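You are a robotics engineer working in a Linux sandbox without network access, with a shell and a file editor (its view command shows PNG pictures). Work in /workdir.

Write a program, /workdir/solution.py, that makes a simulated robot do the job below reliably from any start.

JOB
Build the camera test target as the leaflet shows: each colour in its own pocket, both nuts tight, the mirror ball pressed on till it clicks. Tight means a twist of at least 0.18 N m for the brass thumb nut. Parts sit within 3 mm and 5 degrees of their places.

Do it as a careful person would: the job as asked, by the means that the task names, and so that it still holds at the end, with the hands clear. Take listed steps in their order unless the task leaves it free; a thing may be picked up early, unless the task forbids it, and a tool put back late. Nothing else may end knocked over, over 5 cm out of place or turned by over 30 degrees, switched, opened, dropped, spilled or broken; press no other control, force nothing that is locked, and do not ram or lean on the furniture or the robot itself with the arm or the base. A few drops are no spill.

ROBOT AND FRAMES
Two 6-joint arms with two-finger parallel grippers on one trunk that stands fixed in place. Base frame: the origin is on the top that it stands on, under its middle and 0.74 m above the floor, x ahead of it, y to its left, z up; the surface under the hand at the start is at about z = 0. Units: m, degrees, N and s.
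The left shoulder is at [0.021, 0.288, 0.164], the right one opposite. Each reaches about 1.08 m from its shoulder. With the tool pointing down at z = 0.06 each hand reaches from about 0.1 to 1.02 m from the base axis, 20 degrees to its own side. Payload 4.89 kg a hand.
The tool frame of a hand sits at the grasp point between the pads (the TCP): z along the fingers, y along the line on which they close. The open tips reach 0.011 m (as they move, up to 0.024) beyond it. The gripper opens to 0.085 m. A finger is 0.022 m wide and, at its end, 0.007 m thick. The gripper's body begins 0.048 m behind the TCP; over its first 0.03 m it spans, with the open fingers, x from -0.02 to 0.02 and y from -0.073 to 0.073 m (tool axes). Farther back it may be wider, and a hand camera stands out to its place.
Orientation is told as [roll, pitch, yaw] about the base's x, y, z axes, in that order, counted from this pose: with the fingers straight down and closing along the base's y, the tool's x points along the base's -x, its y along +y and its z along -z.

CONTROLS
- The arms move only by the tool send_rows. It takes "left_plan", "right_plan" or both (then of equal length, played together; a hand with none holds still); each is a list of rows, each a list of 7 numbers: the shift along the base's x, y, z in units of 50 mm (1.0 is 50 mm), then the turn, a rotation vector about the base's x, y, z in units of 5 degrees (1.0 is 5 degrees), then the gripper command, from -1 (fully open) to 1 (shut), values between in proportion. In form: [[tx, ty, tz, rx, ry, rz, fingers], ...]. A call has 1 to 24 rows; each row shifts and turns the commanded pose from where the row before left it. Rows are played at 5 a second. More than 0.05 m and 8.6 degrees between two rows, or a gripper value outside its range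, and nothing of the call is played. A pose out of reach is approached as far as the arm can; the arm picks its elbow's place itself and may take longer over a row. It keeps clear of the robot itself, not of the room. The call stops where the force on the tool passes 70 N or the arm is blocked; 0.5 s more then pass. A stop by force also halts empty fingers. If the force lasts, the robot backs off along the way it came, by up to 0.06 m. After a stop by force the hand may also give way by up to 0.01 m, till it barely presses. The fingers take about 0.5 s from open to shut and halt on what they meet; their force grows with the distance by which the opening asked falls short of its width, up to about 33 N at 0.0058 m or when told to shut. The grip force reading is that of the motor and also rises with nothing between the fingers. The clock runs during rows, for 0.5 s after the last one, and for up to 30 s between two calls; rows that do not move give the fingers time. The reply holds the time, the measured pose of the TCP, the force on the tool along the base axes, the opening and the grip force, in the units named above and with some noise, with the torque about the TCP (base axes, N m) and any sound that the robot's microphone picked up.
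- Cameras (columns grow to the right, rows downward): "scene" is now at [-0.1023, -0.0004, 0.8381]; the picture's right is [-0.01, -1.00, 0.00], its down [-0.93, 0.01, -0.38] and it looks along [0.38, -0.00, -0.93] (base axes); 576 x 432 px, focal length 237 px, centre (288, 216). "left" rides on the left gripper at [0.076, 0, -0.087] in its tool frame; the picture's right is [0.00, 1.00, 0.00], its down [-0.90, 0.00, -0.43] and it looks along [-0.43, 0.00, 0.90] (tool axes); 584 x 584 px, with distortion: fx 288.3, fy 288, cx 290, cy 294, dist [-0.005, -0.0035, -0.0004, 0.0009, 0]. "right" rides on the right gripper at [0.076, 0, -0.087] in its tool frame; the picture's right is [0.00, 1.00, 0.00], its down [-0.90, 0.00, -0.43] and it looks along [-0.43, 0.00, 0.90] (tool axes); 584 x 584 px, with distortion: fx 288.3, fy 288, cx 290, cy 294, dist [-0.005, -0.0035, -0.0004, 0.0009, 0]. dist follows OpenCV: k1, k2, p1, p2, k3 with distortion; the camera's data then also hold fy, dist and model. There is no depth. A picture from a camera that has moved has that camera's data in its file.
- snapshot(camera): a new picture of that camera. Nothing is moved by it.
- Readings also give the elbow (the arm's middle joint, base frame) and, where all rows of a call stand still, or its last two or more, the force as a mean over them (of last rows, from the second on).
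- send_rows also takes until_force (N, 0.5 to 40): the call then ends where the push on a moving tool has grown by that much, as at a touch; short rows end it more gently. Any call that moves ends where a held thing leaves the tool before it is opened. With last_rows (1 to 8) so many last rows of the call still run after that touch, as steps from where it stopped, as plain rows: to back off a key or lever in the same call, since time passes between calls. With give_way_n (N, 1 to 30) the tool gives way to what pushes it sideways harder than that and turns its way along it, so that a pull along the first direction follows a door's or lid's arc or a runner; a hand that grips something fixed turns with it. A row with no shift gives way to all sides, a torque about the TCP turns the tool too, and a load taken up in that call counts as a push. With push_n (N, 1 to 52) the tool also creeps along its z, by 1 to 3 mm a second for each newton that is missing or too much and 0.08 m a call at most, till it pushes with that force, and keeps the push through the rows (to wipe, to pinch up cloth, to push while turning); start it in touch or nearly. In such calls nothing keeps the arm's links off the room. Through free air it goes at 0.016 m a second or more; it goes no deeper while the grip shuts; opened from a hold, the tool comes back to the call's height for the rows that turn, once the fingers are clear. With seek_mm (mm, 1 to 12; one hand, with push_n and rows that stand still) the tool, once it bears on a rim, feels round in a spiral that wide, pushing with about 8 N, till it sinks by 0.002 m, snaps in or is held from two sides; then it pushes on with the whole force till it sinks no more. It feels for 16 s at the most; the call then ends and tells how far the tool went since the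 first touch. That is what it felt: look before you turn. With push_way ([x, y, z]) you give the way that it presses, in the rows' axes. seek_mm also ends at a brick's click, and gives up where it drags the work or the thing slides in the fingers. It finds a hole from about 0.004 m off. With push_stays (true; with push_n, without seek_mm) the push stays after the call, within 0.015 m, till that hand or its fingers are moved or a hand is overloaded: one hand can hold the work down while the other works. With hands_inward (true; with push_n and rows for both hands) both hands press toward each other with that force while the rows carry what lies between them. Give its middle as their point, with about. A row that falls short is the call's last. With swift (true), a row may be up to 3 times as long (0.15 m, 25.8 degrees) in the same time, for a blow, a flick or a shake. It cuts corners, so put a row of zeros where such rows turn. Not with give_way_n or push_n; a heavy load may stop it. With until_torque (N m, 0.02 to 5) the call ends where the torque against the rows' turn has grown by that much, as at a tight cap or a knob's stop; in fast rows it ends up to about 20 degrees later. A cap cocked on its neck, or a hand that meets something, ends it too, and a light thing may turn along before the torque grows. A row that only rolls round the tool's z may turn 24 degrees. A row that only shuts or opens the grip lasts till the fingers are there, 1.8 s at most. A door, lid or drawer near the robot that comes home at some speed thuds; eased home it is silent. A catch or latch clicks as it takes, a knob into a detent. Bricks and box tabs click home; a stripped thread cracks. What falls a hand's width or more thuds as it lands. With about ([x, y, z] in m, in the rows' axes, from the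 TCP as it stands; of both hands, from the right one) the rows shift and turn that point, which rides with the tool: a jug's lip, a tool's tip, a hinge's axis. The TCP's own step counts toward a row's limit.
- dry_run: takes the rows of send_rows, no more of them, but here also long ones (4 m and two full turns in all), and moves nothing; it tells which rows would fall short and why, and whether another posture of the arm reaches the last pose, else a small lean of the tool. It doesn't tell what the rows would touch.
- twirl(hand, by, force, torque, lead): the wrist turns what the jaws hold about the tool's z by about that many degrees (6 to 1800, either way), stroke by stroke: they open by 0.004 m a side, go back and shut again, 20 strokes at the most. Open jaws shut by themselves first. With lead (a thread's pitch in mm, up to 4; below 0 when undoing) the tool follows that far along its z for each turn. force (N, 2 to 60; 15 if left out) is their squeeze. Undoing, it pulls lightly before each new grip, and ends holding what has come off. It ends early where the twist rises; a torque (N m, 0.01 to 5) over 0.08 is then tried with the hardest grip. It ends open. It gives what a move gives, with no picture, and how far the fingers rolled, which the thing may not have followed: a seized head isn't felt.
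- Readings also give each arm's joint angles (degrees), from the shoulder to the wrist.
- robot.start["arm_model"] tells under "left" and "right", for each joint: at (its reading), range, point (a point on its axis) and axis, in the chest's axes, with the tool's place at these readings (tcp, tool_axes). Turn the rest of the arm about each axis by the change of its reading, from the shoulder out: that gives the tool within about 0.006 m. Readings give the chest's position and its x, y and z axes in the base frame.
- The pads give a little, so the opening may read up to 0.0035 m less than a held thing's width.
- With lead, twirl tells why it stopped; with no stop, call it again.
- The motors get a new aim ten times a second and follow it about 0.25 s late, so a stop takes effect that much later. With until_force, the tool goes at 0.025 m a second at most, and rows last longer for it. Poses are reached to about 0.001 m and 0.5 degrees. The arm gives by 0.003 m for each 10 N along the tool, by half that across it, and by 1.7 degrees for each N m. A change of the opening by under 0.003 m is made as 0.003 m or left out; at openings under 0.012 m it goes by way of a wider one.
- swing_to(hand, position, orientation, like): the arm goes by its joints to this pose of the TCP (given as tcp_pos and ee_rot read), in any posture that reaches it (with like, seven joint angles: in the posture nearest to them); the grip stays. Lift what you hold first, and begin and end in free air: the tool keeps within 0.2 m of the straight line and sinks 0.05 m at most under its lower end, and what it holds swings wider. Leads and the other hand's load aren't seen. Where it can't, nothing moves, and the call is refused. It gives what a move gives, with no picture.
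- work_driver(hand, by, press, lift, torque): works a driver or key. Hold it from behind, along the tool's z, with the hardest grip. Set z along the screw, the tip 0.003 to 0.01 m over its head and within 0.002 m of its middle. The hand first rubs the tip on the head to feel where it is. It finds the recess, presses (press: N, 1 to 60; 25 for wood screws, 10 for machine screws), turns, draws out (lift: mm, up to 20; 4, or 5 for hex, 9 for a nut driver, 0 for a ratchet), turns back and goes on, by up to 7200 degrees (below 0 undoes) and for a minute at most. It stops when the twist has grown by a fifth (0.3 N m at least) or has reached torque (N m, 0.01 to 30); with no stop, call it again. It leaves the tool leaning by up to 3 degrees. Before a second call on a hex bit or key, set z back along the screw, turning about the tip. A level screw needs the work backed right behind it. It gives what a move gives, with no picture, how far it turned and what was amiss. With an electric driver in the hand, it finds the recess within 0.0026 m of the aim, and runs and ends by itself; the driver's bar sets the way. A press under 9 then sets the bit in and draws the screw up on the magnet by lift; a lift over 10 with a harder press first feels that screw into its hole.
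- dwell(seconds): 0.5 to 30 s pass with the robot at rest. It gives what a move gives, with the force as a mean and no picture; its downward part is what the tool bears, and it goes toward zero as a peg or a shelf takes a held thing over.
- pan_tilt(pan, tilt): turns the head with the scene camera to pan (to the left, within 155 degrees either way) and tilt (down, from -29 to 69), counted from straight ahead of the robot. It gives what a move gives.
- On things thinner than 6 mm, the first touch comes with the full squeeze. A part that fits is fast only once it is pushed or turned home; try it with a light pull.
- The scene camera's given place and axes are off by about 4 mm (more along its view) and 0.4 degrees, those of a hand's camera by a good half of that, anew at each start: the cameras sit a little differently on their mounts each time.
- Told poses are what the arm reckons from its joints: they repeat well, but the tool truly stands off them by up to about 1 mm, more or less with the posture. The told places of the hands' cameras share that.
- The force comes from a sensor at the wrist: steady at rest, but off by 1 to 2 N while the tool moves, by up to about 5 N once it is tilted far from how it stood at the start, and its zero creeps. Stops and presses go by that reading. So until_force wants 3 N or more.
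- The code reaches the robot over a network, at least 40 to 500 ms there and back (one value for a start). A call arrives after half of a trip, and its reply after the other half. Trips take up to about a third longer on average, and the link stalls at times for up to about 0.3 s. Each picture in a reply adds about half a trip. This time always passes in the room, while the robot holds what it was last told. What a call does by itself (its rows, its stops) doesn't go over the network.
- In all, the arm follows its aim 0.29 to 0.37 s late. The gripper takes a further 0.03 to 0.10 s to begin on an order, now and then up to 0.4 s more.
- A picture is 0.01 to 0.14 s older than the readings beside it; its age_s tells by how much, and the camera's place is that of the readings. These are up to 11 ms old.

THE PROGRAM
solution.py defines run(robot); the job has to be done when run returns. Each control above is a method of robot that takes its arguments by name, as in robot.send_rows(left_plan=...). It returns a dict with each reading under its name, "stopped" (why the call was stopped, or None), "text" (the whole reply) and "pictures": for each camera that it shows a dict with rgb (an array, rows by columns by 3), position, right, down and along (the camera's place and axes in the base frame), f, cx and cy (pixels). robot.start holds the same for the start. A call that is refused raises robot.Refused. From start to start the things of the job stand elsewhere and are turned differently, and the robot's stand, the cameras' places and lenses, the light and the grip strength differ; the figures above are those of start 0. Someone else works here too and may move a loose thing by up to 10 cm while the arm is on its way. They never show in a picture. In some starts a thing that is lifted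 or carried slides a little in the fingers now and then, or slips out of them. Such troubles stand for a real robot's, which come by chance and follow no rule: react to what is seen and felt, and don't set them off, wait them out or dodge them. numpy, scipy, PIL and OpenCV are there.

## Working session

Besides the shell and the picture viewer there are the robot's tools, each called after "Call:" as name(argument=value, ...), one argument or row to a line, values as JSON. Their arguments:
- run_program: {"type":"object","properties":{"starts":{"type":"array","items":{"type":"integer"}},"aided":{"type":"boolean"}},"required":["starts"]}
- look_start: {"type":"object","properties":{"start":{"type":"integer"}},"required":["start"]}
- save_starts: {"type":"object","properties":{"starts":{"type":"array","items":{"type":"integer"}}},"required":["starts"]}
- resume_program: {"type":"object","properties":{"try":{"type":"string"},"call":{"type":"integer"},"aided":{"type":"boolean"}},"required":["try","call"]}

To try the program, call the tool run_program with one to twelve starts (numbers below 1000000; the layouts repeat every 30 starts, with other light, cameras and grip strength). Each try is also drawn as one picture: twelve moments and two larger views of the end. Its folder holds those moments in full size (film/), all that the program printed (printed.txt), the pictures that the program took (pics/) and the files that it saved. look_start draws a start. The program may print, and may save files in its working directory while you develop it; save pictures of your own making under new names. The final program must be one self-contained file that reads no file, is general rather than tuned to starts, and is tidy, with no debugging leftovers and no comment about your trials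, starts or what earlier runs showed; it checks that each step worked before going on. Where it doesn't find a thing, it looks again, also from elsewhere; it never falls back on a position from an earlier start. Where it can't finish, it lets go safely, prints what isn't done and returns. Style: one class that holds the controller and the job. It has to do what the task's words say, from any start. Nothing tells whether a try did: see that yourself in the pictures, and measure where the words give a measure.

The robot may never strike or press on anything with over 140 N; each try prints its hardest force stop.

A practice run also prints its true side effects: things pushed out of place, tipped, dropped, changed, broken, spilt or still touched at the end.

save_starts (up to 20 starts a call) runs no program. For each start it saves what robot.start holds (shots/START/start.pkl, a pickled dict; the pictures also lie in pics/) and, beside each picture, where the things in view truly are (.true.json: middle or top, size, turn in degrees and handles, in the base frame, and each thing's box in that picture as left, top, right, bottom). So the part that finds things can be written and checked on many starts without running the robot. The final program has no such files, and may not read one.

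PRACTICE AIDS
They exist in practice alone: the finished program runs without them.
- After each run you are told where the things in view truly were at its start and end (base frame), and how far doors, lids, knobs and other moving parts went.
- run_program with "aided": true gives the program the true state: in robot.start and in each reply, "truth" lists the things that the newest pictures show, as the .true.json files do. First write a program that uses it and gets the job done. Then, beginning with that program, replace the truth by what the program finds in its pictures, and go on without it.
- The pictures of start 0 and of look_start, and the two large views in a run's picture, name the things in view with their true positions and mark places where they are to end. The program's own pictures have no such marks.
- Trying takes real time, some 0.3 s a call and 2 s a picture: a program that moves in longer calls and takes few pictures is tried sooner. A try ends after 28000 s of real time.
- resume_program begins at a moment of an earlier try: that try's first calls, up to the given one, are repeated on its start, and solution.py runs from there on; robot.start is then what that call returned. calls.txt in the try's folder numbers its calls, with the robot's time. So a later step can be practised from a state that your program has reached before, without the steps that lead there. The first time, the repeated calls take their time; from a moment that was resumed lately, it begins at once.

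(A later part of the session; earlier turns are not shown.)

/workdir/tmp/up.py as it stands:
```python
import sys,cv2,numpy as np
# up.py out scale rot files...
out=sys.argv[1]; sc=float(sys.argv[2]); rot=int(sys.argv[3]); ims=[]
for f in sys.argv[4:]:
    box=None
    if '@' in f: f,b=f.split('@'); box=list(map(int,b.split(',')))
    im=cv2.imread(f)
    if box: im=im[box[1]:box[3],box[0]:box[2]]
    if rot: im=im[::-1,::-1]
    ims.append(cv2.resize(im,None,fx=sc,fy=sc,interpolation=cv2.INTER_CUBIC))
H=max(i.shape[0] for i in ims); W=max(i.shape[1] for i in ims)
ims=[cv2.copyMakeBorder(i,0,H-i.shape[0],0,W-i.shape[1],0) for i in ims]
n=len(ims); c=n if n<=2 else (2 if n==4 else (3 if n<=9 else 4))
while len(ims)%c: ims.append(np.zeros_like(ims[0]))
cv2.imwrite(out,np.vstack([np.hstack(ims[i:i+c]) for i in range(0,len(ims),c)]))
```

View /workdir/tmp/a.png

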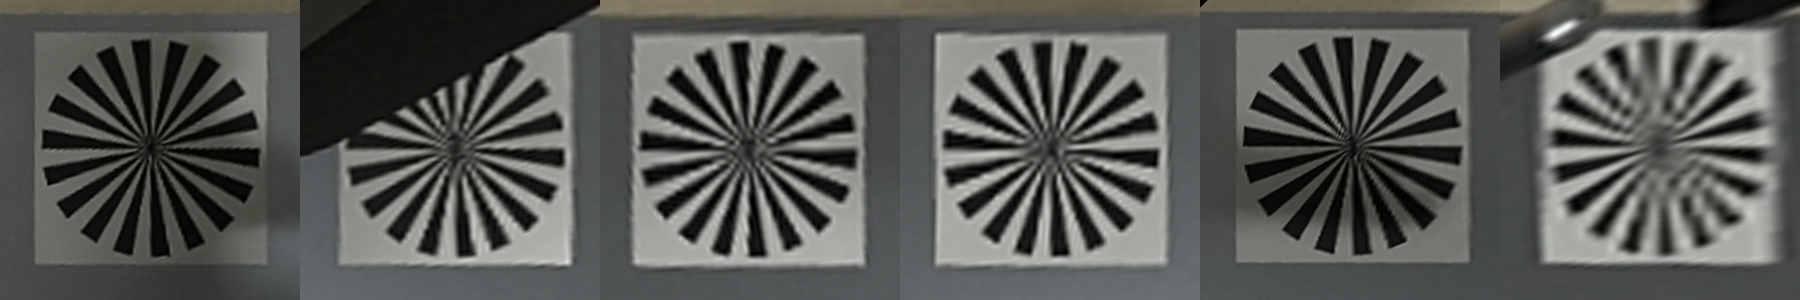

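```bash
mkdir -p /workdir/src; cd /workdir
cat > src/p0_head.py <<'E'
"""Builds the camera test target: six colour blocks, the window mask, two thumb nuts and the mirror ball.

A hand's pose is [x, y, z, roll, pitch, yaw]; a part's place is a 4 x 4 frame at the middle of its foot.
"""
import itertools
from types import SimpleNamespace

import cv2
import numpy as np
from scipy.optimize import least_squares, linear_sum_assignment
from scipy.spatial.transform import Rotation

SIDE = {"left": 1, "right": -1}
FINGERS_DOWN = np.diag([-1.0, 1.0, -1.0])
OPEN = 0.085
CAMERA_IN_TOOL = np.array([0.076, 0.0, -0.087])
CLEAR_RAY = np.array([-0.096, 0.0, 0.995])


def frame(position=(0, 0, 0), turn=(0, 0, 0)):
    """The 4 x 4 frame with this origin and this rotation vector (radians)."""
    result = np.eye(4)
    result[:3, :3] = Rotation.from_rotvec(turn).as_matrix()
    result[:3, 3] = position
    return result


def tool_frame(pose):
    result = frame(pose[:3])
    result[:3, :3] = Rotation.from_euler("xyz", pose[3:], degrees=True).as_matrix() @ FINGERS_DOWN
    return result


def wrap(angle, period=360):
    return (angle + period / 2) % period - period / 2


def raised(pose, by):
    return pose + [0, 0, by, 0, 0, 0]


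E
cat > src/p1_motion.py <<'E'
class TargetBuilder:
    def __init__(self, robot):
        self.robot = robot
        self.reading = robot.start
        self.aim = {hand: np.r_[robot.start[hand + "_tcp_pos"], robot.start[hand + "_ee_rot"]] for hand in SIDE}
        self.opening = {hand: OPEN for hand in SIDE}

    # ---------------------------------------------------------------- moving

    def measured(self, hand):
        pose = np.r_[self.reading[hand + "_tcp_pos"], self.reading[hand + "_ee_rot"]]
        pose[3:] = self.aim[hand][3:] + wrap(pose[3:] - self.aim[hand][3:])
        return pose

    def gap(self, hand):
        return self.reading[hand + "_finger_gap"]

    def path(self, hand, goals, step, turn):
        """Poses from the commanded one through the goals, at most `step` m and `turn` degrees apart."""
        poses = [self.aim[hand]]
        for goal in goals:
            start, change = poses[-1], goal - poses[-1]
            count = int(np.ceil(max(np.linalg.norm(change[:3]) / step, np.abs(change[3:]).sum() / turn, 1)))
            poses += [start + change * k / count for k in range(1, count + 1)]
        return np.array(poses)

    def rows(self, hand, poses):
        turns = Rotation.from_euler("xyz", poses[:, 3:], degrees=True)
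        turns = (turns[1:] * turns[:-1].inv()).as_rotvec(degrees=True)
        fingers = np.full(len(turns), 1 - 2 * self.opening[hand] / OPEN)
        return np.c_[np.diff(poses[:, :3], axis=0) / 0.05, turns / 5, fingers].tolist()

    def move(self, hand, *goals, opening=None, step=0.045, turn=8.0, rest=0, **options):
        """Leads the hand through the goals; returns why it stopped short, or None."""
        if opening is not None:
            self.opening[hand] = opening
        goals = list(goals or [self.aim[hand]])
        poses = self.path(hand, goals + goals[-1:] * rest, step, turn)
        for first in range(0, len(poses) - 1, 24):
            part = poses[first:first + 25]
            self.reading = self.robot.send_rows(**{hand + "_plan": self.rows(hand, part)}, **options)
            self.aim[hand] = part[-1]
            stopped = self.reading["stopped"] or ("out of reach" if "out of reach" in self.reading["text"] else None)
            if stopped:
                self.aim[hand] = self.measured(hand)
                return stopped
        error = self.measured(hand) - self.aim[hand]
        self.aim[hand] = self.aim[hand] + 0.35 * error
        return None

    def reachable(self, hand, *goals):
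        poses = self.path(hand, goals, 0.15, 30)
        return "every row is in reach" in self.robot.dry_run(**{hand + "_plan": self.rows(hand, poses)})["text"]

    def park(self, hand):
        high = self.aim[hand].copy()
        high[2] = max(high[2], 0.36) if high[0] > 0.38 else max(high[2], 0.2)
        self.move(hand, high, np.array([0.30, high[1], 0.36, 0, 0, 0]), np.array([0.42, 0.36 * SIDE[hand], 0.36, 0, 0, 0]))

    def view_pose(self, point, angles, distance):
        """The pose from which the hand's camera has the point in the part of its picture that is free of fingers."""
        axes = tool_frame(np.r_[0, 0, 0, angles])[:3, :3]
        return np.r_[point - axes @ (CAMERA_IN_TOOL + distance * CLEAR_RAY), angles]

E
cat > tmp/gather.py <<'E'
import pickle
def run(robot):
    j=TargetBuilder(robot); out=[]; T={}
    def snap(h,tag):
        r=robot.snapshot(camera=h); p=dict(r['pictures'][h]); rgb=p.pop('rgb'); n=f'v{len(out):02d}'
        cv2.imwrite(n+'.png',rgb[:,:,::-1]); out.append(dict(name=n,tag=tag,hand=h,pic=p,truth=r['truth'],pose=j.measured(h),gap=j.gap(h)))
        for t in r['truth']: T[t['name']]=t
    def go(h,p,tag):
        s=j.move(h,np.array(p,float),rest=1)
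        if s: print(tag,p,s)
        snap(h,tag)
    for h in SIDE:
        j.move(h,np.r_[j.aim[h][:2],.38,j.aim[h][3:]]); j.move(h,np.array([.42,.36*SIDE[h],.38,0,0,0]))
    for h in ('right','left'):
        s=SIDE[h]
        go(h,[.32,.30*s,.32,0,0,0],'survey'); go(h,[.32,.12*s,.32,0,0,0],'survey')
        b=np.r_[T['target base']['centre'][:2],.017]
        for ang,d in (((0,0,0),.22),((0,0,70),.24),((0,0,-70),.2),((25,0,0),.24),((-25,0,0),.24)):
            go(h,j.view_pose(b,ang,d),'cal')
        for n in (('grey block','white block') if h=='right' else ('window mask','mirror ball','brass thumb nut')):
            if n in T:
                c=np.r_[T[n]['centre'][:2],.02]
                for ang in ((0,0,0),(0,10,0),(0,20,0),(0,30,0)):
                    p=j.view_pose(c,ang,.22)
                    if j.reachable(h,p): go(h,p,n); break
        j.move(h,np.array([.32,.25*s,.32,0,0,0]),np.array([.42,.36*s,.38,0,0,0]))
    pickle.dump(out,open('views.pkl','wb'))
E
cat src/p0_head.py src/p1_motion.py tmp/gather.py > solution.py
```

```text
(no output)
```

Call:
run_program(
  starts=[1,2,3],
  aided=true,
)

```text
start 1: the program ran to its end; ended at 78 s after 49 calls; force stops 0; side effects: none; picture: runs/013_start1/film.png
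truly, at the start (base frame, m): target base middle [0.251, -0.023, 0.02], turned -98.0 degrees; red block middle [0.289, -0.332, 0.013], turned 104.0 degrees; green block middle [0.35, -0.384, 0.013], turned -86.0 degrees; blue block middle [0.258, -0.238, 0.013], turned -86.0 degrees; white block middle [0.344, -0.308, 0.013], turned -86.0 degrees; grey block middle [0.27, -0.39, 0.013], turned -86.0 degrees; yellow block middle [0.338, -0.232, 0.013], turned -86.0 degrees; window mask middle [0.353, 0.305, 0.025], turned -94.0 degrees; brass thumb nut middle [0.228, 0.333, 0.012], turned -83.0 degrees; brass thumb nut middle [0.237, 0.263, 0.012], turned -83.0 degrees; mirror ball middle [0.243, 0.188, 0.035], turned -83.0 degrees; target leaflet middle [0.568, -0.023, 0.133], turned -98.0 degrees; yellow t-shirt middle [0.568, -0.42, 0.036], its own corners (two of the hem, then the upper outer ends) [[0.489, -0.425, 0.005], [0.561, -0.417, 0.005], [0.617, -0.519, 0.005], [0.513, -0.344, 0.005]], the middle of its top edge [0.652, -0.443, 0.009], 20% lying open; blue washing tub middle [0.565, -0.43, 0.043], turned -90.0 degrees; block tray middle [0.304, -0.311, 0.006], turned -86.0 degrees; mask tray middle [0.301, 0.266, 0.008], turned -83.0 degrees
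truly, at the end (base frame, m): target base middle [0.251, -0.023, 0.02], turned -98.0 degrees; red block middle [0.289, -0.332, 0.013], turned 104.0 degrees; green block middle [0.35, -0.384, 0.013], turned -86.0 degrees; blue block middle [0.258, -0.238, 0.013], turned -86.0 degrees; white block middle [0.344, -0.308, 0.013], turned -86.0 degrees; grey block middle [0.27, -0.39, 0.013], turned -86.0 degrees; yellow block middle [0.338, -0.232, 0.013], turned -86.0 degrees; window mask middle [0.353, 0.305, 0.025], turned -94.0 degrees; brass thumb nut middle [0.228, 0.333, 0.012], turned -83.0 degrees; brass thumb nut middle [0.237, 0.263, 0.012], turned -83.0 degrees; mirror ball middle [0.243, 0.188, 0.035], turned -83.0 degrees; yellow t-shirt middle [0.568, -0.42, 0.036], its own corners (two of the hem, then the upper outer ends) [[0.489, -0.425, 0.005], [0.561, -0.417, 0.005], [0.617, -0.519, 0.005], [0.513, -0.344, 0.005]], the middle of its top edge [0.652, -0.443, 0.009], 20% lying open; blue washing tub middle [0.565, -0.43, 0.043], turned -90.0 degrees; folded blue t-shirt middle [0.585, 0.436, 0.031], turned -89.0 degrees; block tray middle [0.304, -0.311, 0.006], turned -86.0 degrees; mask tray middle [0.301, 0.266, 0.008], turned -83.0 degrees

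start 2: the program ran to its end; ended at 61 s after 49 calls; force stops 0; side effects: none; picture: runs/013_start2/film.png
truly, at the start (base frame, m): target base middle [0.226, -0.058, 0.02], turned 167.0 degrees; green block middle [0.299, -0.416, 0.013], turned -84.0 degrees; blue block middle [0.204, -0.272, 0.013], turned -84.0 degrees; white block middle [0.291, -0.34, 0.013], turned -84.0 degrees; yellow block middle [0.284, -0.265, 0.013], turned -84.0 degrees; window mask middle [0.28, 0.21, 0.025], turned -99.0 degrees; brass thumb nut middle [0.19, 0.3, 0.012], turned -99.0 degrees; brass thumb nut middle [0.18, 0.231, 0.012], turned -99.0 degrees; mirror ball middle [0.164, 0.157, 0.035], turned -99.0 degrees; target leaflet middle [0.521, -0.055, 0.133], turned -80.0 degrees; yellow t-shirt middle [0.518, -0.47, 0.036], its own corners (two of the hem, then the upper outer ends) [[0.439, -0.475, 0.005], [0.511, -0.467, 0.005], [0.567, -0.569, 0.005], [0.463, -0.394, 0.005]], the middle of its top edge [0.602, -0.493, 0.009], 20% lying open; blue washing tub middle [0.515, -0.48, 0.043], turned -90.0 degrees; mask tray middle [0.242, 0.216, 0.008], turned -99.0 degrees; block tray middle [0.252, -0.344, 0.006], turned -84.0 degrees
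truly, at the end (base frame, m): target base middle [0.226, -0.058, 0.02], turned 167.0 degrees; red block middle [0.232, -0.349, 0.013], turned -99.0 degrees; green block middle [0.299, -0.416, 0.013], turned -84.0 degrees; blue block middle [0.204, -0.272, 0.013], turned -84.0 degrees; white block middle [0.291, -0.34, 0.013], turned -84.0 degrees; grey block middle [0.219, -0.424, 0.013], turned -84.0 degrees; yellow block middle [0.284, -0.265, 0.013], turned -84.0 degrees; window mask middle [0.28, 0.21, 0.025], turned -99.0 degrees; brass thumb nut middle [0.19, 0.3, 0.012], turned -99.0 degrees; brass thumb nut middle [0.18, 0.231, 0.012], turned -99.0 degrees; mirror ball middle [0.164, 0.157, 0.035], turned -99.0 degrees; folded blue t-shirt middle [0.535, 0.386, 0.031], turned -89.0 degrees; yellow t-shirt middle [0.518, -0.47, 0.036], its own corners (two of the hem, then the upper outer ends) [[0.439, -0.475, 0.005], [0.511, -0.467, 0.005], [0.567, -0.569, 0.005], [0.463, -0.394, 0.005]], the middle of its top edge [0.602, -0.493, 0.009], 20% lying open; blue washing tub middle [0.515, -0.48, 0.043], turned -90.0 degrees; folded red t-shirt middle [0.545, 0.39, 0.01], turned -91.0 degrees; block tray middle [0.252, -0.344, 0.006], turned -84.0 degrees

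start 3: the program ran to its end; ended at 72 s after 49 calls; force stops 0; side effects: none; picture: runs/013_start3/film.png
truly, at the start (base frame, m): target base middle [0.284, -0.03, 0.02], turned -165.0 degrees; red block middle [0.268, -0.318, 0.013], turned -85.0 degrees; green block middle [0.354, -0.386, 0.013], turned -85.0 degrees; blue block middle [0.26, -0.242, 0.013], turned -85.0 degrees; white block middle [0.324, -0.323, 0.013], turned -177.0 degrees; grey block middle [0.275, -0.394, 0.013], turned -85.0 degrees; yellow block middle [0.34, -0.235, 0.013], turned -85.0 degrees; window mask middle [0.341, 0.265, 0.025], turned -89.0 degrees; brass thumb nut middle [0.237, 0.338, 0.012], turned -89.0 degrees; mirror ball middle [0.236, 0.193, 0.035], turned -89.0 degrees; target leaflet middle [0.591, 0.037, 0.133], turned -89.0 degrees; yellow t-shirt middle [0.568, -0.42, 0.036], its own corners (two of the hem, then the upper outer ends) [[0.489, -0.425, 0.005], [0.561, -0.417, 0.005], [0.617, -0.519, 0.005], [0.513, -0.344, 0.005]], the middle of its top edge [0.652, -0.443, 0.009], 20% lying open; blue washing tub middle [0.565, -0.43, 0.043], turned -90.0 degrees; block tray middle [0.307, -0.314, 0.006], turned -85.0 degrees; mask tray middle [0.303, 0.264, 0.008], turned -89.0 degrees; folded blue t-shirt middle [0.585, 0.436, 0.031], turned -89.0 degrees
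truly, at the end (base frame, m): target base middle [0.284, -0.03, 0.02], turned -165.0 degrees; red block middle [0.268, -0.318, 0.013], turned -85.0 degrees; green block middle [0.354, -0.386, 0.013], turned -85.0 degrees; blue block middle [0.26, -0.242, 0.013], turned -85.0 degrees; white block middle [0.324, -0.323, 0.013], turned -177.0 degrees; grey block middle [0.275, -0.394, 0.013], turned -85.0 degrees; yellow block middle [0.34, -0.235, 0.013], turned -85.0 degrees; window mask middle [0.341, 0.265, 0.025], turned -89.0 degrees; brass thumb nut middle [0.237, 0.338, 0.012], turned -89.0 degrees; brass thumb nut middle [0.239, 0.268, 0.012], turned -89.0 degrees; mirror ball middle [0.236, 0.193, 0.035], turned -89.0 degrees; yellow t-shirt middle [0.568, -0.42, 0.036], its own corners (two of the hem, then the upper outer ends) [[0.489, -0.425, 0.005], [0.561, -0.417, 0.005], [0.617, -0.519, 0.005], [0.513, -0.344, 0.005]], the middle of its top edge [0.652, -0.443, 0.009], 20% lying open; blue washing tub middle [0.565, -0.43, 0.043], turned -90.0 degrees; folded blue t-shirt middle [0.585, 0.436, 0.031], turned -89.0 degrees; block tray middle [0.307, -0.314, 0.006], turned -85.0 degrees; mask tray middle [0.303, 0.264, 0.008], turned -89.0 degrees
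```

Call:
run_program(
  starts=[4,9,13,15,16,22,26,29],
  aided=true,
)

```text
start 4: the program ran to its end; ended at 62 s after 49 calls; force stops 0; side effects: none; picture: runs/014_start4/film.png
truly, at the start (base frame, m): target base middle [0.319, -0.068, 0.02], turned -171.0 degrees; red block middle [0.251, -0.366, 0.013], turned -85.0 degrees; green block middle [0.306, -0.419, 0.013], turned -90.0 degrees; blue block middle [0.226, -0.267, 0.013], turned -90.0 degrees; white block middle [0.306, -0.343, 0.013], turned -90.0 degrees; grey block middle [0.226, -0.419, 0.013], turned -90.0 degrees; yellow block middle [0.306, -0.267, 0.013], turned -90.0 degrees; window mask middle [0.349, 0.214, 0.025], turned -91.0 degrees; brass thumb nut middle [0.248, 0.29, 0.012], turned -91.0 degrees; brass thumb nut middle [0.247, 0.22, 0.012], turned -91.0 degrees; mirror ball middle [0.242, 0.145, 0.035], turned -91.0 degrees; target leaflet middle [0.581, -0.019, 0.133], turned -93.0 degrees; yellow t-shirt middle [0.568, -0.47, 0.036], its own corners (two of the hem, then the upper outer ends) [[0.489, -0.475, 0.005], [0.561, -0.467, 0.005], [0.617, -0.569, 0.005], [0.513, -0.394, 0.005]], the middle of its top edge [0.652, -0.493, 0.009], 20% lying open; blue washing tub middle [0.565, -0.48, 0.043], turned -90.0 degrees; mask tray middle [0.311, 0.214, 0.008], turned -91.0 degrees; folded blue t-shirt middle [0.585, 0.386, 0.031], turned -89.0 degrees
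truly, at the end (base frame, m): target base middle [0.319, -0.068, 0.02], turned -171.0 degrees; red block middle [0.251, -0.366, 0.013], turned -85.0 degrees; green block middle [0.306, -0.419, 0.013], turned -90.0 degrees; blue block middle [0.226, -0.267, 0.013], turned -90.0 degrees; white block middle [0.306, -0.343, 0.013], turned -90.0 degrees; grey block middle [0.226, -0.419, 0.013], turned -90.0 degrees; yellow block middle [0.306, -0.267, 0.013], turned -90.0 degrees; window mask middle [0.349, 0.214, 0.025], turned -91.0 degrees; brass thumb nut middle [0.248, 0.29, 0.012], turned -91.0 degrees; brass thumb nut middle [0.247, 0.22, 0.012], turned -91.0 degrees; mirror ball middle [0.242, 0.145, 0.035], turned -91.0 degrees; folded blue t-shirt middle [0.585, 0.386, 0.031], turned -89.0 degrees; yellow t-shirt middle [0.568, -0.47, 0.036], its own corners (two of the hem, then the upper outer ends) [[0.489, -0.475, 0.005], [0.561, -0.467, 0.005], [0.617, -0.569, 0.005], [0.513, -0.394, 0.005]], the middle of its top edge [0.652, -0.493, 0.009], 20% lying open; blue washing tub middle [0.565, -0.48, 0.043], turned -90.0 degrees; block tray middle [0.266, -0.343, 0.006], turned -90.0 degrees; folded red t-shirt middle [0.595, 0.39, 0.01], turned -91.0 degrees

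start 9: the program ran to its end; ended at 63 s after 49 calls; force stops 0; side effects: none; picture: runs/014_start9/film.png
truly, at the start (base frame, m): target base middle [0.248, 0.027, 0.02], turned 94.0 degrees; red block middle [0.266, -0.274, 0.013], turned -23.0 degrees; green block middle [0.35, -0.331, 0.013], turned -90.0 degrees; blue block middle [0.27, -0.179, 0.013], turned -90.0 degrees; white block middle [0.363, -0.229, 0.013], turned -175.0 degrees; grey block middle [0.27, -0.331, 0.013], turned -90.0 degrees; yellow block middle [0.35, -0.179, 0.013], turned -90.0 degrees; window mask middle [0.348, 0.315, 0.025], turned -90.0 degrees; brass thumb nut middle [0.246, 0.39, 0.012], turned -90.0 degrees; brass thumb nut middle [0.246, 0.32, 0.012], turned -90.0 degrees; mirror ball middle [0.242, 0.245, 0.035], turned -90.0 degrees; yellow t-shirt middle [0.568, -0.37, 0.036], its own corners (two of the hem, then the upper outer ends) [[0.489, -0.375, 0.005], [0.561, -0.367, 0.005], [0.617, -0.469, 0.005], [0.513, -0.294, 0.005]], the middle of its top edge [0.652, -0.393, 0.009], 20% lying open; blue washing tub middle [0.565, -0.38, 0.043], turned -90.0 degrees; folded blue t-shirt middle [0.585, 0.486, 0.031], turned -89.0 degrees; target leaflet middle [0.592, 0.019, 0.133], turned -93.0 degrees; folded red t-shirt middle [0.595, 0.49, 0.01], turned -91.0 degrees
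truly, at the end (base frame, m): target base middle [0.248, 0.027, 0.02], turned 94.0 degrees; red block middle [0.266, -0.274, 0.013], turned -23.0 degrees; green block middle [0.35, -0.331, 0.013], turned -90.0 degrees; blue block middle [0.27, -0.179, 0.013], turned -90.0 degrees; white block middle [0.363, -0.229, 0.013], turned -175.0 degrees; grey block middle [0.27, -0.331, 0.013], turned -90.0 degrees; yellow block middle [0.35, -0.179, 0.013], turned -90.0 degrees; window mask middle [0.348, 0.315, 0.025], turned -90.0 degrees; brass thumb nut middle [0.246, 0.39, 0.012], turned -90.0 degrees; brass thumb nut middle [0.246, 0.32, 0.012], turned -90.0 degrees; mirror ball middle [0.242, 0.245, 0.035], turned -90.0 degrees; yellow t-shirt middle [0.568, -0.37, 0.036], its own corners (two of the hem, then the upper outer ends) [[0.489, -0.375, 0.005], [0.561, -0.367, 0.005], [0.617, -0.469, 0.005], [0.513, -0.294, 0.005]], the middle of its top edge [0.652, -0.393, 0.009], 20% lying open; blue washing tub middle [0.565, -0.38, 0.043], turned -90.0 degrees; mask tray middle [0.31, 0.315, 0.008], turned -90.0 degrees; folded blue t-shirt middle [0.585, 0.486, 0.031], turned -89.0 degrees; block tray middle [0.31, -0.255, 0.006], turned -90.0 degrees

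start 13: the program ran to its end; ended at 66 s after 49 calls; force stops 0; side effects: none; picture: runs/014_start13/film.png
truly, at the start (base frame, m): target base middle [0.297, 0.086, 0.02], turned 152.0 degrees; red block middle [0.269, -0.196, 0.013], turned -50.0 degrees; green block middle [0.36, -0.282, 0.013], turned -86.0 degrees; blue block middle [0.269, -0.136, 0.013], turned -86.0 degrees; white block middle [0.354, -0.206, 0.013], turned -86.0 degrees; grey block middle [0.28, -0.288, 0.013], turned -86.0 degrees; yellow block middle [0.349, -0.13, 0.013], turned -86.0 degrees; window mask middle [0.348, 0.365, 0.025], turned -90.0 degrees; brass thumb nut middle [0.246, 0.44, 0.012], turned -90.0 degrees; brass thumb nut middle [0.246, 0.37, 0.012], turned -90.0 degrees; mirror ball middle [0.242, 0.295, 0.035], turned -90.0 degrees; target leaflet middle [0.587, 0.057, 0.133], turned -94.0 degrees; mask tray middle [0.31, 0.365, 0.008], turned -90.0 degrees; yellow t-shirt middle [0.568, -0.321, 0.036], its own corners (two of the hem, then the upper outer ends) [[0.489, -0.325, 0.005], [0.561, -0.317, 0.005], [0.617, -0.419, 0.005], [0.513, -0.244, 0.005]], the middle of its top edge [0.652, -0.344, 0.009], 20% lying open; folded blue t-shirt middle [0.585, 0.535, 0.031], turned -89.0 degrees; blue washing tub middle [0.565, -0.33, 0.043], turned -90.0 degrees
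truly, at the end (base frame, m): target base middle [0.297, 0.086, 0.02], turned 152.0 degrees; red block middle [0.269, -0.196, 0.013], turned -50.0 degrees; green block middle [0.36, -0.282, 0.013], turned -86.0 degrees; blue block middle [0.269, -0.136, 0.013], turned -86.0 degrees; white block middle [0.354, -0.206, 0.013], turned -86.0 degrees; grey block middle [0.28, -0.288, 0.013], turned -86.0 degrees; yellow block middle [0.349, -0.13, 0.013], turned -86.0 degrees; window mask middle [0.348, 0.365, 0.025], turned -90.0 degrees; brass thumb nut middle [0.246, 0.44, 0.012], turned -90.0 degrees; brass thumb nut middle [0.246, 0.37, 0.012], turned -90.0 degrees; mirror ball middle [0.242, 0.295, 0.035], turned -90.0 degrees; yellow t-shirt middle [0.568, -0.321, 0.036], its own corners (two of the hem, then the upper outer ends) [[0.489, -0.325, 0.005], [0.561, -0.317, 0.005], [0.617, -0.419, 0.005], [0.513, -0.244, 0.005]], the middle of its top edge [0.652, -0.344, 0.009], 20% lying open; blue washing tub middle [0.565, -0.33, 0.043], turned -90.0 degrees; mask tray middle [0.31, 0.365, 0.008], turned -90.0 degrees; block tray middle [0.314, -0.209, 0.006], turned -86.0 degrees; folded blue t-shirt middle [0.585, 0.535, 0.031], turned -89.0 degrees

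start 15: the program ran to its end; ended at 64 s after 49 calls; force stops 0; side effects: none; picture: runs/014_start15/film.png
truly, at the start (base frame, m): target base middle [0.267, 0.079, 0.02], turned -97.0 degrees; red block middle [0.281, -0.209, 0.013], turned -87.0 degrees; green block middle [0.365, -0.281, 0.013], turned -87.0 degrees; blue block middle [0.277, -0.134, 0.013], turned -87.0 degrees; white block middle [0.361, -0.205, 0.013], turned -87.0 degrees; grey block middle [0.285, -0.285, 0.013], turned -87.0 degrees; yellow block middle [0.357, -0.13, 0.013], turned -87.0 degrees; window mask middle [0.363, 0.396, 0.025], turned -104.0 degrees; brass thumb nut middle [0.246, 0.44, 0.012], turned -90.0 degrees; brass thumb nut middle [0.246, 0.37, 0.012], turned -90.0 degrees; mirror ball middle [0.242, 0.295, 0.035], turned -90.0 degrees; yellow t-shirt middle [0.568, -0.321, 0.036], its own corners (two of the hem, then the upper outer ends) [[0.489, -0.325, 0.005], [0.561, -0.317, 0.005], [0.617, -0.419, 0.005], [0.513, -0.244, 0.005]], the middle of its top edge [0.652, -0.344, 0.009], 20% lying open; blue washing tub middle [0.565, -0.33, 0.043], turned -90.0 degrees; target leaflet middle [0.617, 0.051, 0.133], turned -90.0 degrees; block tray middle [0.321, -0.207, 0.006], turned -87.0 degrees; folded blue t-shirt middle [0.585, 0.535, 0.031], turned -89.0 degrees
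truly, at the end (base frame, m): target base middle [0.267, 0.079, 0.02], turned -97.0 degrees; red block middle [0.281, -0.209, 0.013], turned -87.0 degrees; green block middle [0.365, -0.281, 0.013], turned -87.0 degrees; blue block middle [0.277, -0.134, 0.013], turned -87.0 degrees; white block middle [0.361, -0.205, 0.013], turned -87.0 degrees; grey block middle [0.285, -0.285, 0.013], turned -87.0 degrees; yellow block middle [0.357, -0.13, 0.013], turned -87.0 degrees; window mask middle [0.363, 0.396, 0.025], turned -104.0 degrees; brass thumb nut middle [0.246, 0.44, 0.012], turned -90.0 degrees; brass thumb nut middle [0.246, 0.37, 0.012], turned -90.0 degrees; mirror ball middle [0.242, 0.295, 0.035], turned -90.0 degrees; yellow t-shirt middle [0.568, -0.321, 0.036], its own corners (two of the hem, then the upper outer ends) [[0.489, -0.325, 0.005], [0.561, -0.317, 0.005], [0.617, -0.419, 0.005], [0.513, -0.244, 0.005]], the middle of its top edge [0.652, -0.344, 0.009], 20% lying open; blue washing tub middle [0.565, -0.33, 0.043], turned -90.0 degrees; mask tray middle [0.31, 0.365, 0.008], turned -90.0 degrees; block tray middle [0.321, -0.207, 0.006], turned -87.0 degrees; folded blue t-shirt middle [0.585, 0.535, 0.031], turned -89.0 degrees

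start 16: the program ran to its end; ended at 60 s after 49 calls; force stops 0; side effects: none; picture: runs/014_start16/film.png
truly, at the start (base frame, m): target base middle [0.242, 0.041, 0.02], turned -89.0 degrees; red block middle [0.223, -0.26, 0.013], turned -90.0 degrees; green block middle [0.303, -0.336, 0.013], turned -90.0 degrees; blue block middle [0.223, -0.184, 0.013], turned -90.0 degrees; white block middle [0.303, -0.26, 0.013], turned -90.0 degrees; grey block middle [0.223, -0.336, 0.013], turned -90.0 degrees; yellow block middle [0.303, -0.184, 0.013], turned -90.0 degrees; window mask middle [0.314, 0.366, 0.024], turned -103.0 degrees; brass thumb nut middle [0.196, 0.39, 0.012], turned -90.0 degrees; brass thumb nut middle [0.196, 0.32, 0.012], turned -90.0 degrees; mirror ball middle [0.192, 0.245, 0.035], turned -90.0 degrees; yellow t-shirt middle [0.518, -0.37, 0.036], its own corners (two of the hem, then the upper outer ends) [[0.439, -0.375, 0.005], [0.511, -0.367, 0.005], [0.567, -0.469, 0.005], [0.463, -0.294, 0.005]], the middle of its top edge [0.602, -0.393, 0.009], 20% lying open; blue washing tub middle [0.515, -0.38, 0.043], turned -90.0 degrees; target leaflet middle [0.534, 0.07, 0.133], turned -88.0 degrees; folded blue t-shirt middle [0.535, 0.486, 0.031], turned -89.0 degrees; folded red t-shirt middle [0.545, 0.49, 0.01], turned -91.0 degrees
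truly, at the end (base frame, m): target base middle [0.242, 0.041, 0.02], turned -89.0 degrees; red block middle [0.223, -0.26, 0.013], turned -90.0 degrees; green block middle [0.303, -0.336, 0.013], turned -90.0 degrees; blue block middle [0.223, -0.184, 0.013], turned -90.0 degrees; white block middle [0.303, -0.26, 0.013], turned -90.0 degrees; grey block middle [0.223, -0.336, 0.013], turned -90.0 degrees; yellow block middle [0.303, -0.184, 0.013], turned -90.0 degrees; window mask middle [0.314, 0.366, 0.024], turned -103.0 degrees; brass thumb nut middle [0.196, 0.39, 0.012], turned -90.0 degrees; brass thumb nut middle [0.196, 0.32, 0.012], turned -90.0 degrees; mirror ball middle [0.192, 0.245, 0.035], turned -90.0 degrees; yellow t-shirt middle [0.518, -0.37, 0.036], its own corners (two of the hem, then the upper outer ends) [[0.439, -0.375, 0.005], [0.511, -0.367, 0.005], [0.567, -0.469, 0.005], [0.463, -0.294, 0.005]], the middle of its top edge [0.602, -0.393, 0.009], 20% lying open; blue washing tub middle [0.515, -0.38, 0.043], turned -90.0 degrees; folded blue t-shirt middle [0.535, 0.486, 0.031], turned -89.0 degrees; folded red t-shirt middle [0.545, 0.49, 0.01], turned -91.0 degrees; mask tray middle [0.26, 0.315, 0.008], turned -90.0 degrees

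start 22: the program ran to its end; ended at 66 s after 49 calls; force stops 0; side effects: none; picture: runs/014_start22/film.png
truly, at the start (base frame, m): target base middle [0.276, -0.015, 0.02], turned 8.0 degrees; red block middle [0.273, -0.299, 0.013], turned -84.0 degrees; green block middle [0.36, -0.367, 0.013], turned -84.0 degrees; blue block middle [0.266, -0.223, 0.013], turned -84.0 degrees; white block middle [0.353, -0.291, 0.013], turned -84.0 degrees; grey block middle [0.281, -0.374, 0.013], turned -84.0 degrees; yellow block middle [0.346, -0.215, 0.013], turned -84.0 degrees; window mask middle [0.317, 0.261, 0.025], turned -101.0 degrees; brass thumb nut middle [0.231, 0.354, 0.012], turned -101.0 degrees; brass thumb nut middle [0.218, 0.285, 0.012], turned -101.0 degrees; mirror ball middle [0.2, 0.212, 0.035], turned -101.0 degrees; yellow t-shirt middle [0.568, -0.421, 0.036], its own corners (two of the hem, then the upper outer ends) [[0.489, -0.425, 0.005], [0.561, -0.417, 0.005], [0.617, -0.519, 0.005], [0.513, -0.344, 0.005]], the middle of its top edge [0.652, -0.444, 0.009], 20% lying open; blue washing tub middle [0.565, -0.43, 0.043], turned -90.0 degrees; target leaflet middle [0.584, -0.027, 0.133], turned -96.0 degrees; folded blue t-shirt middle [0.585, 0.435, 0.031], turned -89.0 degrees; folded red t-shirt middle [0.595, 0.439, 0.01], turned -91.0 degrees
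truly, at the end (base frame, m): target base middle [0.276, -0.015, 0.02], turned 8.0 degrees; red block middle [0.273, -0.299, 0.013], turned -84.0 degrees; green block middle [0.36, -0.367, 0.013], turned -84.0 degrees; blue block middle [0.266, -0.223, 0.013], turned -84.0 degrees; white block middle [0.353, -0.291, 0.013], turned -84.0 degrees; grey block middle [0.281, -0.374, 0.013], turned -84.0 degrees; yellow block middle [0.346, -0.215, 0.013], turned -84.0 degrees; window mask middle [0.317, 0.261, 0.025], turned -101.0 degrees; brass thumb nut middle [0.231, 0.354, 0.012], turned -101.0 degrees; brass thumb nut middle [0.218, 0.285, 0.012], turned -101.0 degrees; mirror ball middle [0.2, 0.212, 0.035], turned -101.0 degrees; yellow t-shirt middle [0.568, -0.421, 0.036], its own corners (two of the hem, then the upper outer ends) [[0.489, -0.425, 0.005], [0.561, -0.417, 0.005], [0.617, -0.519, 0.005], [0.513, -0.344, 0.005]], the middle of its top edge [0.652, -0.444, 0.009], 20% lying open; blue washing tub middle [0.565, -0.43, 0.043], turned -90.0 degrees; folded blue t-shirt middle [0.585, 0.435, 0.031], turned -89.0 degrees; block tray middle [0.313, -0.295, 0.006], turned -84.0 degrees; mask tray middle [0.28, 0.268, 0.008], turned -101.0 degrees

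start 26: the program ran to its end; ended at 63 s after 49 calls; force stops 0; side effects: none; picture: runs/014_start26/film.png
truly, at the start (base frame, m): target base middle [0.2, 0.039, 0.02], turned -89.0 degrees; red block middle [0.213, -0.265, 0.013], turned -179.0 degrees; green block middle [0.312, -0.343, 0.013], turned -89.0 degrees; blue block middle [0.231, -0.192, 0.013], turned -89.0 degrees; white block middle [0.311, -0.267, 0.013], turned -89.0 degrees; grey block middle [0.232, -0.344, 0.013], turned -89.0 degrees; yellow block middle [0.311, -0.191, 0.013], turned -89.0 degrees; window mask middle [0.298, 0.315, 0.025], turned -90.0 degrees; brass thumb nut middle [0.196, 0.39, 0.012], turned -90.0 degrees; brass thumb nut middle [0.196, 0.32, 0.012], turned -90.0 degrees; mirror ball middle [0.192, 0.245, 0.035], turned -90.0 degrees; yellow t-shirt middle [0.518, -0.37, 0.036], its own corners (two of the hem, then the upper outer ends) [[0.439, -0.375, 0.005], [0.511, -0.367, 0.005], [0.567, -0.469, 0.005], [0.463, -0.294, 0.005]], the middle of its top edge [0.602, -0.393, 0.009], 20% lying open; target leaflet middle [0.526, 0.014, 0.133], turned -98.0 degrees; blue washing tub middle [0.515, -0.38, 0.043], turned -90.0 degrees; folded blue t-shirt middle [0.535, 0.486, 0.031], turned -89.0 degrees; mask tray middle [0.26, 0.315, 0.008], turned -90.0 degrees
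truly, at the end (base frame, m): target base middle [0.2, 0.039, 0.02], turned -89.0 degrees; red block middle [0.213, -0.265, 0.013], turned -179.0 degrees; green block middle [0.312, -0.343, 0.013], turned -89.0 degrees; blue block middle [0.231, -0.192, 0.013], turned -89.0 degrees; white block middle [0.311, -0.267, 0.013], turned -89.0 degrees; grey block middle [0.232, -0.344, 0.013], turned -89.0 degrees; yellow block middle [0.311, -0.191, 0.013], turned -89.0 degrees; window mask middle [0.298, 0.315, 0.025], turned -90.0 degrees; brass thumb nut middle [0.196, 0.39, 0.012], turned -90.0 degrees; brass thumb nut middle [0.196, 0.32, 0.012], turned -90.0 degrees; mirror ball middle [0.192, 0.245, 0.035], turned -90.0 degrees; yellow t-shirt middle [0.518, -0.37, 0.036], its own corners (two of the hem, then the upper outer ends) [[0.439, -0.375, 0.005], [0.511, -0.367, 0.005], [0.567, -0.469, 0.005], [0.463, -0.294, 0.005]], the middle of its top edge [0.602, -0.393, 0.009], 20% lying open; blue washing tub middle [0.515, -0.38, 0.043], turned -90.0 degrees; folded blue t-shirt middle [0.535, 0.486, 0.031], turned -89.0 degrees; folded red t-shirt middle [0.545, 0.49, 0.01], turned -91.0 degrees; mask tray middle [0.26, 0.315, 0.008], turned -90.0 degrees

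start 29: the program ran to its end; ended at 75 s after 49 calls; force stops 0; side effects: none; picture: runs/014_start29/film.png
truly, at the start (base frame, m): target base middle [0.251, -0.022, 0.02], turned -153.0 degrees; red block middle [0.262, -0.299, 0.013], turned -12.0 degrees; green block middle [0.354, -0.38, 0.013], turned -91.0 degrees; blue block middle [0.278, -0.226, 0.013], turned -91.0 degrees; white block middle [0.356, -0.304, 0.013], turned -91.0 degrees; grey block middle [0.274, -0.378, 0.013], turned -91.0 degrees; yellow block middle [0.358, -0.228, 0.013], turned -91.0 degrees; window mask middle [0.338, 0.263, 0.025], turned -94.0 degrees; brass thumb nut middle [0.241, 0.345, 0.012], turned -94.0 degrees; brass thumb nut middle [0.237, 0.275, 0.012], turned -94.0 degrees; mirror ball middle [0.228, 0.201, 0.035], turned -94.0 degrees; target leaflet middle [0.579, 0.006, 0.133], turned -92.0 degrees; yellow t-shirt middle [0.568, -0.421, 0.036], its own corners (two of the hem, then the upper outer ends) [[0.489, -0.425, 0.005], [0.561, -0.417, 0.005], [0.617, -0.519, 0.005], [0.513, -0.344, 0.005]], the middle of its top edge [0.652, -0.444, 0.009], 20% lying open; blue washing tub middle [0.565, -0.43, 0.043], turned -90.0 degrees; mask tray middle [0.3, 0.266, 0.008], turned -94.0 degrees; block tray middle [0.316, -0.303, 0.006], turned -91.0 degrees
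truly, at the end (base frame, m): target base middle [0.251, -0.022, 0.02], turned -153.0 degrees; red block middle [0.262, -0.299, 0.013], turned -12.0 degrees; green block middle [0.354, -0.38, 0.013], turned -91.0 degrees; blue block middle [0.278, -0.226, 0.013], turned -91.0 degrees; white block middle [0.356, -0.304, 0.013], turned -91.0 degrees; grey block middle [0.274, -0.378, 0.013], turned -91.0 degrees; yellow block middle [0.358, -0.228, 0.013], turned -91.0 degrees; window mask middle [0.338, 0.263, 0.025], turned -94.0 degrees; brass thumb nut middle [0.241, 0.345, 0.012], turned -94.0 degrees; brass thumb nut middle [0.237, 0.275, 0.012], turned -94.0 degrees; mirror ball middle [0.228, 0.201, 0.035], turned -94.0 degrees; yellow t-shirt middle [0.568, -0.421, 0.036], its own corners (two of the hem, then the upper outer ends) [[0.489, -0.425, 0.005], [0.561, -0.417, 0.005], [0.617, -0.519, 0.005], [0.513, -0.344, 0.005]], the middle of its top edge [0.652, -0.444, 0.009], 20% lying open; blue washing tub middle [0.565, -0.43, 0.043], turned -90.0 degrees; folded blue t-shirt middle [0.585, 0.435, 0.031], turned -89.0 degrees; block tray middle [0.316, -0.303, 0.006], turned -91.0 degrees; mask tray middle [0.3, 0.266, 0.008], turned -94.0 degrees
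```

```bash
cd /workdir; cat runs/01[34]_*/printed.txt | head -20; python3 tmp/up.py tmp/a.png 0.8 1 $(for d in runs/01[34]_*; do echo $d/v00.png@0,60,584,400; done); python3 tmp/up.py tmp/b.png 0.8 1 $(for d in runs/01[34]_*; do echo $d/v09.png@0,60,584,400; done)
```

```text
(no output)
```

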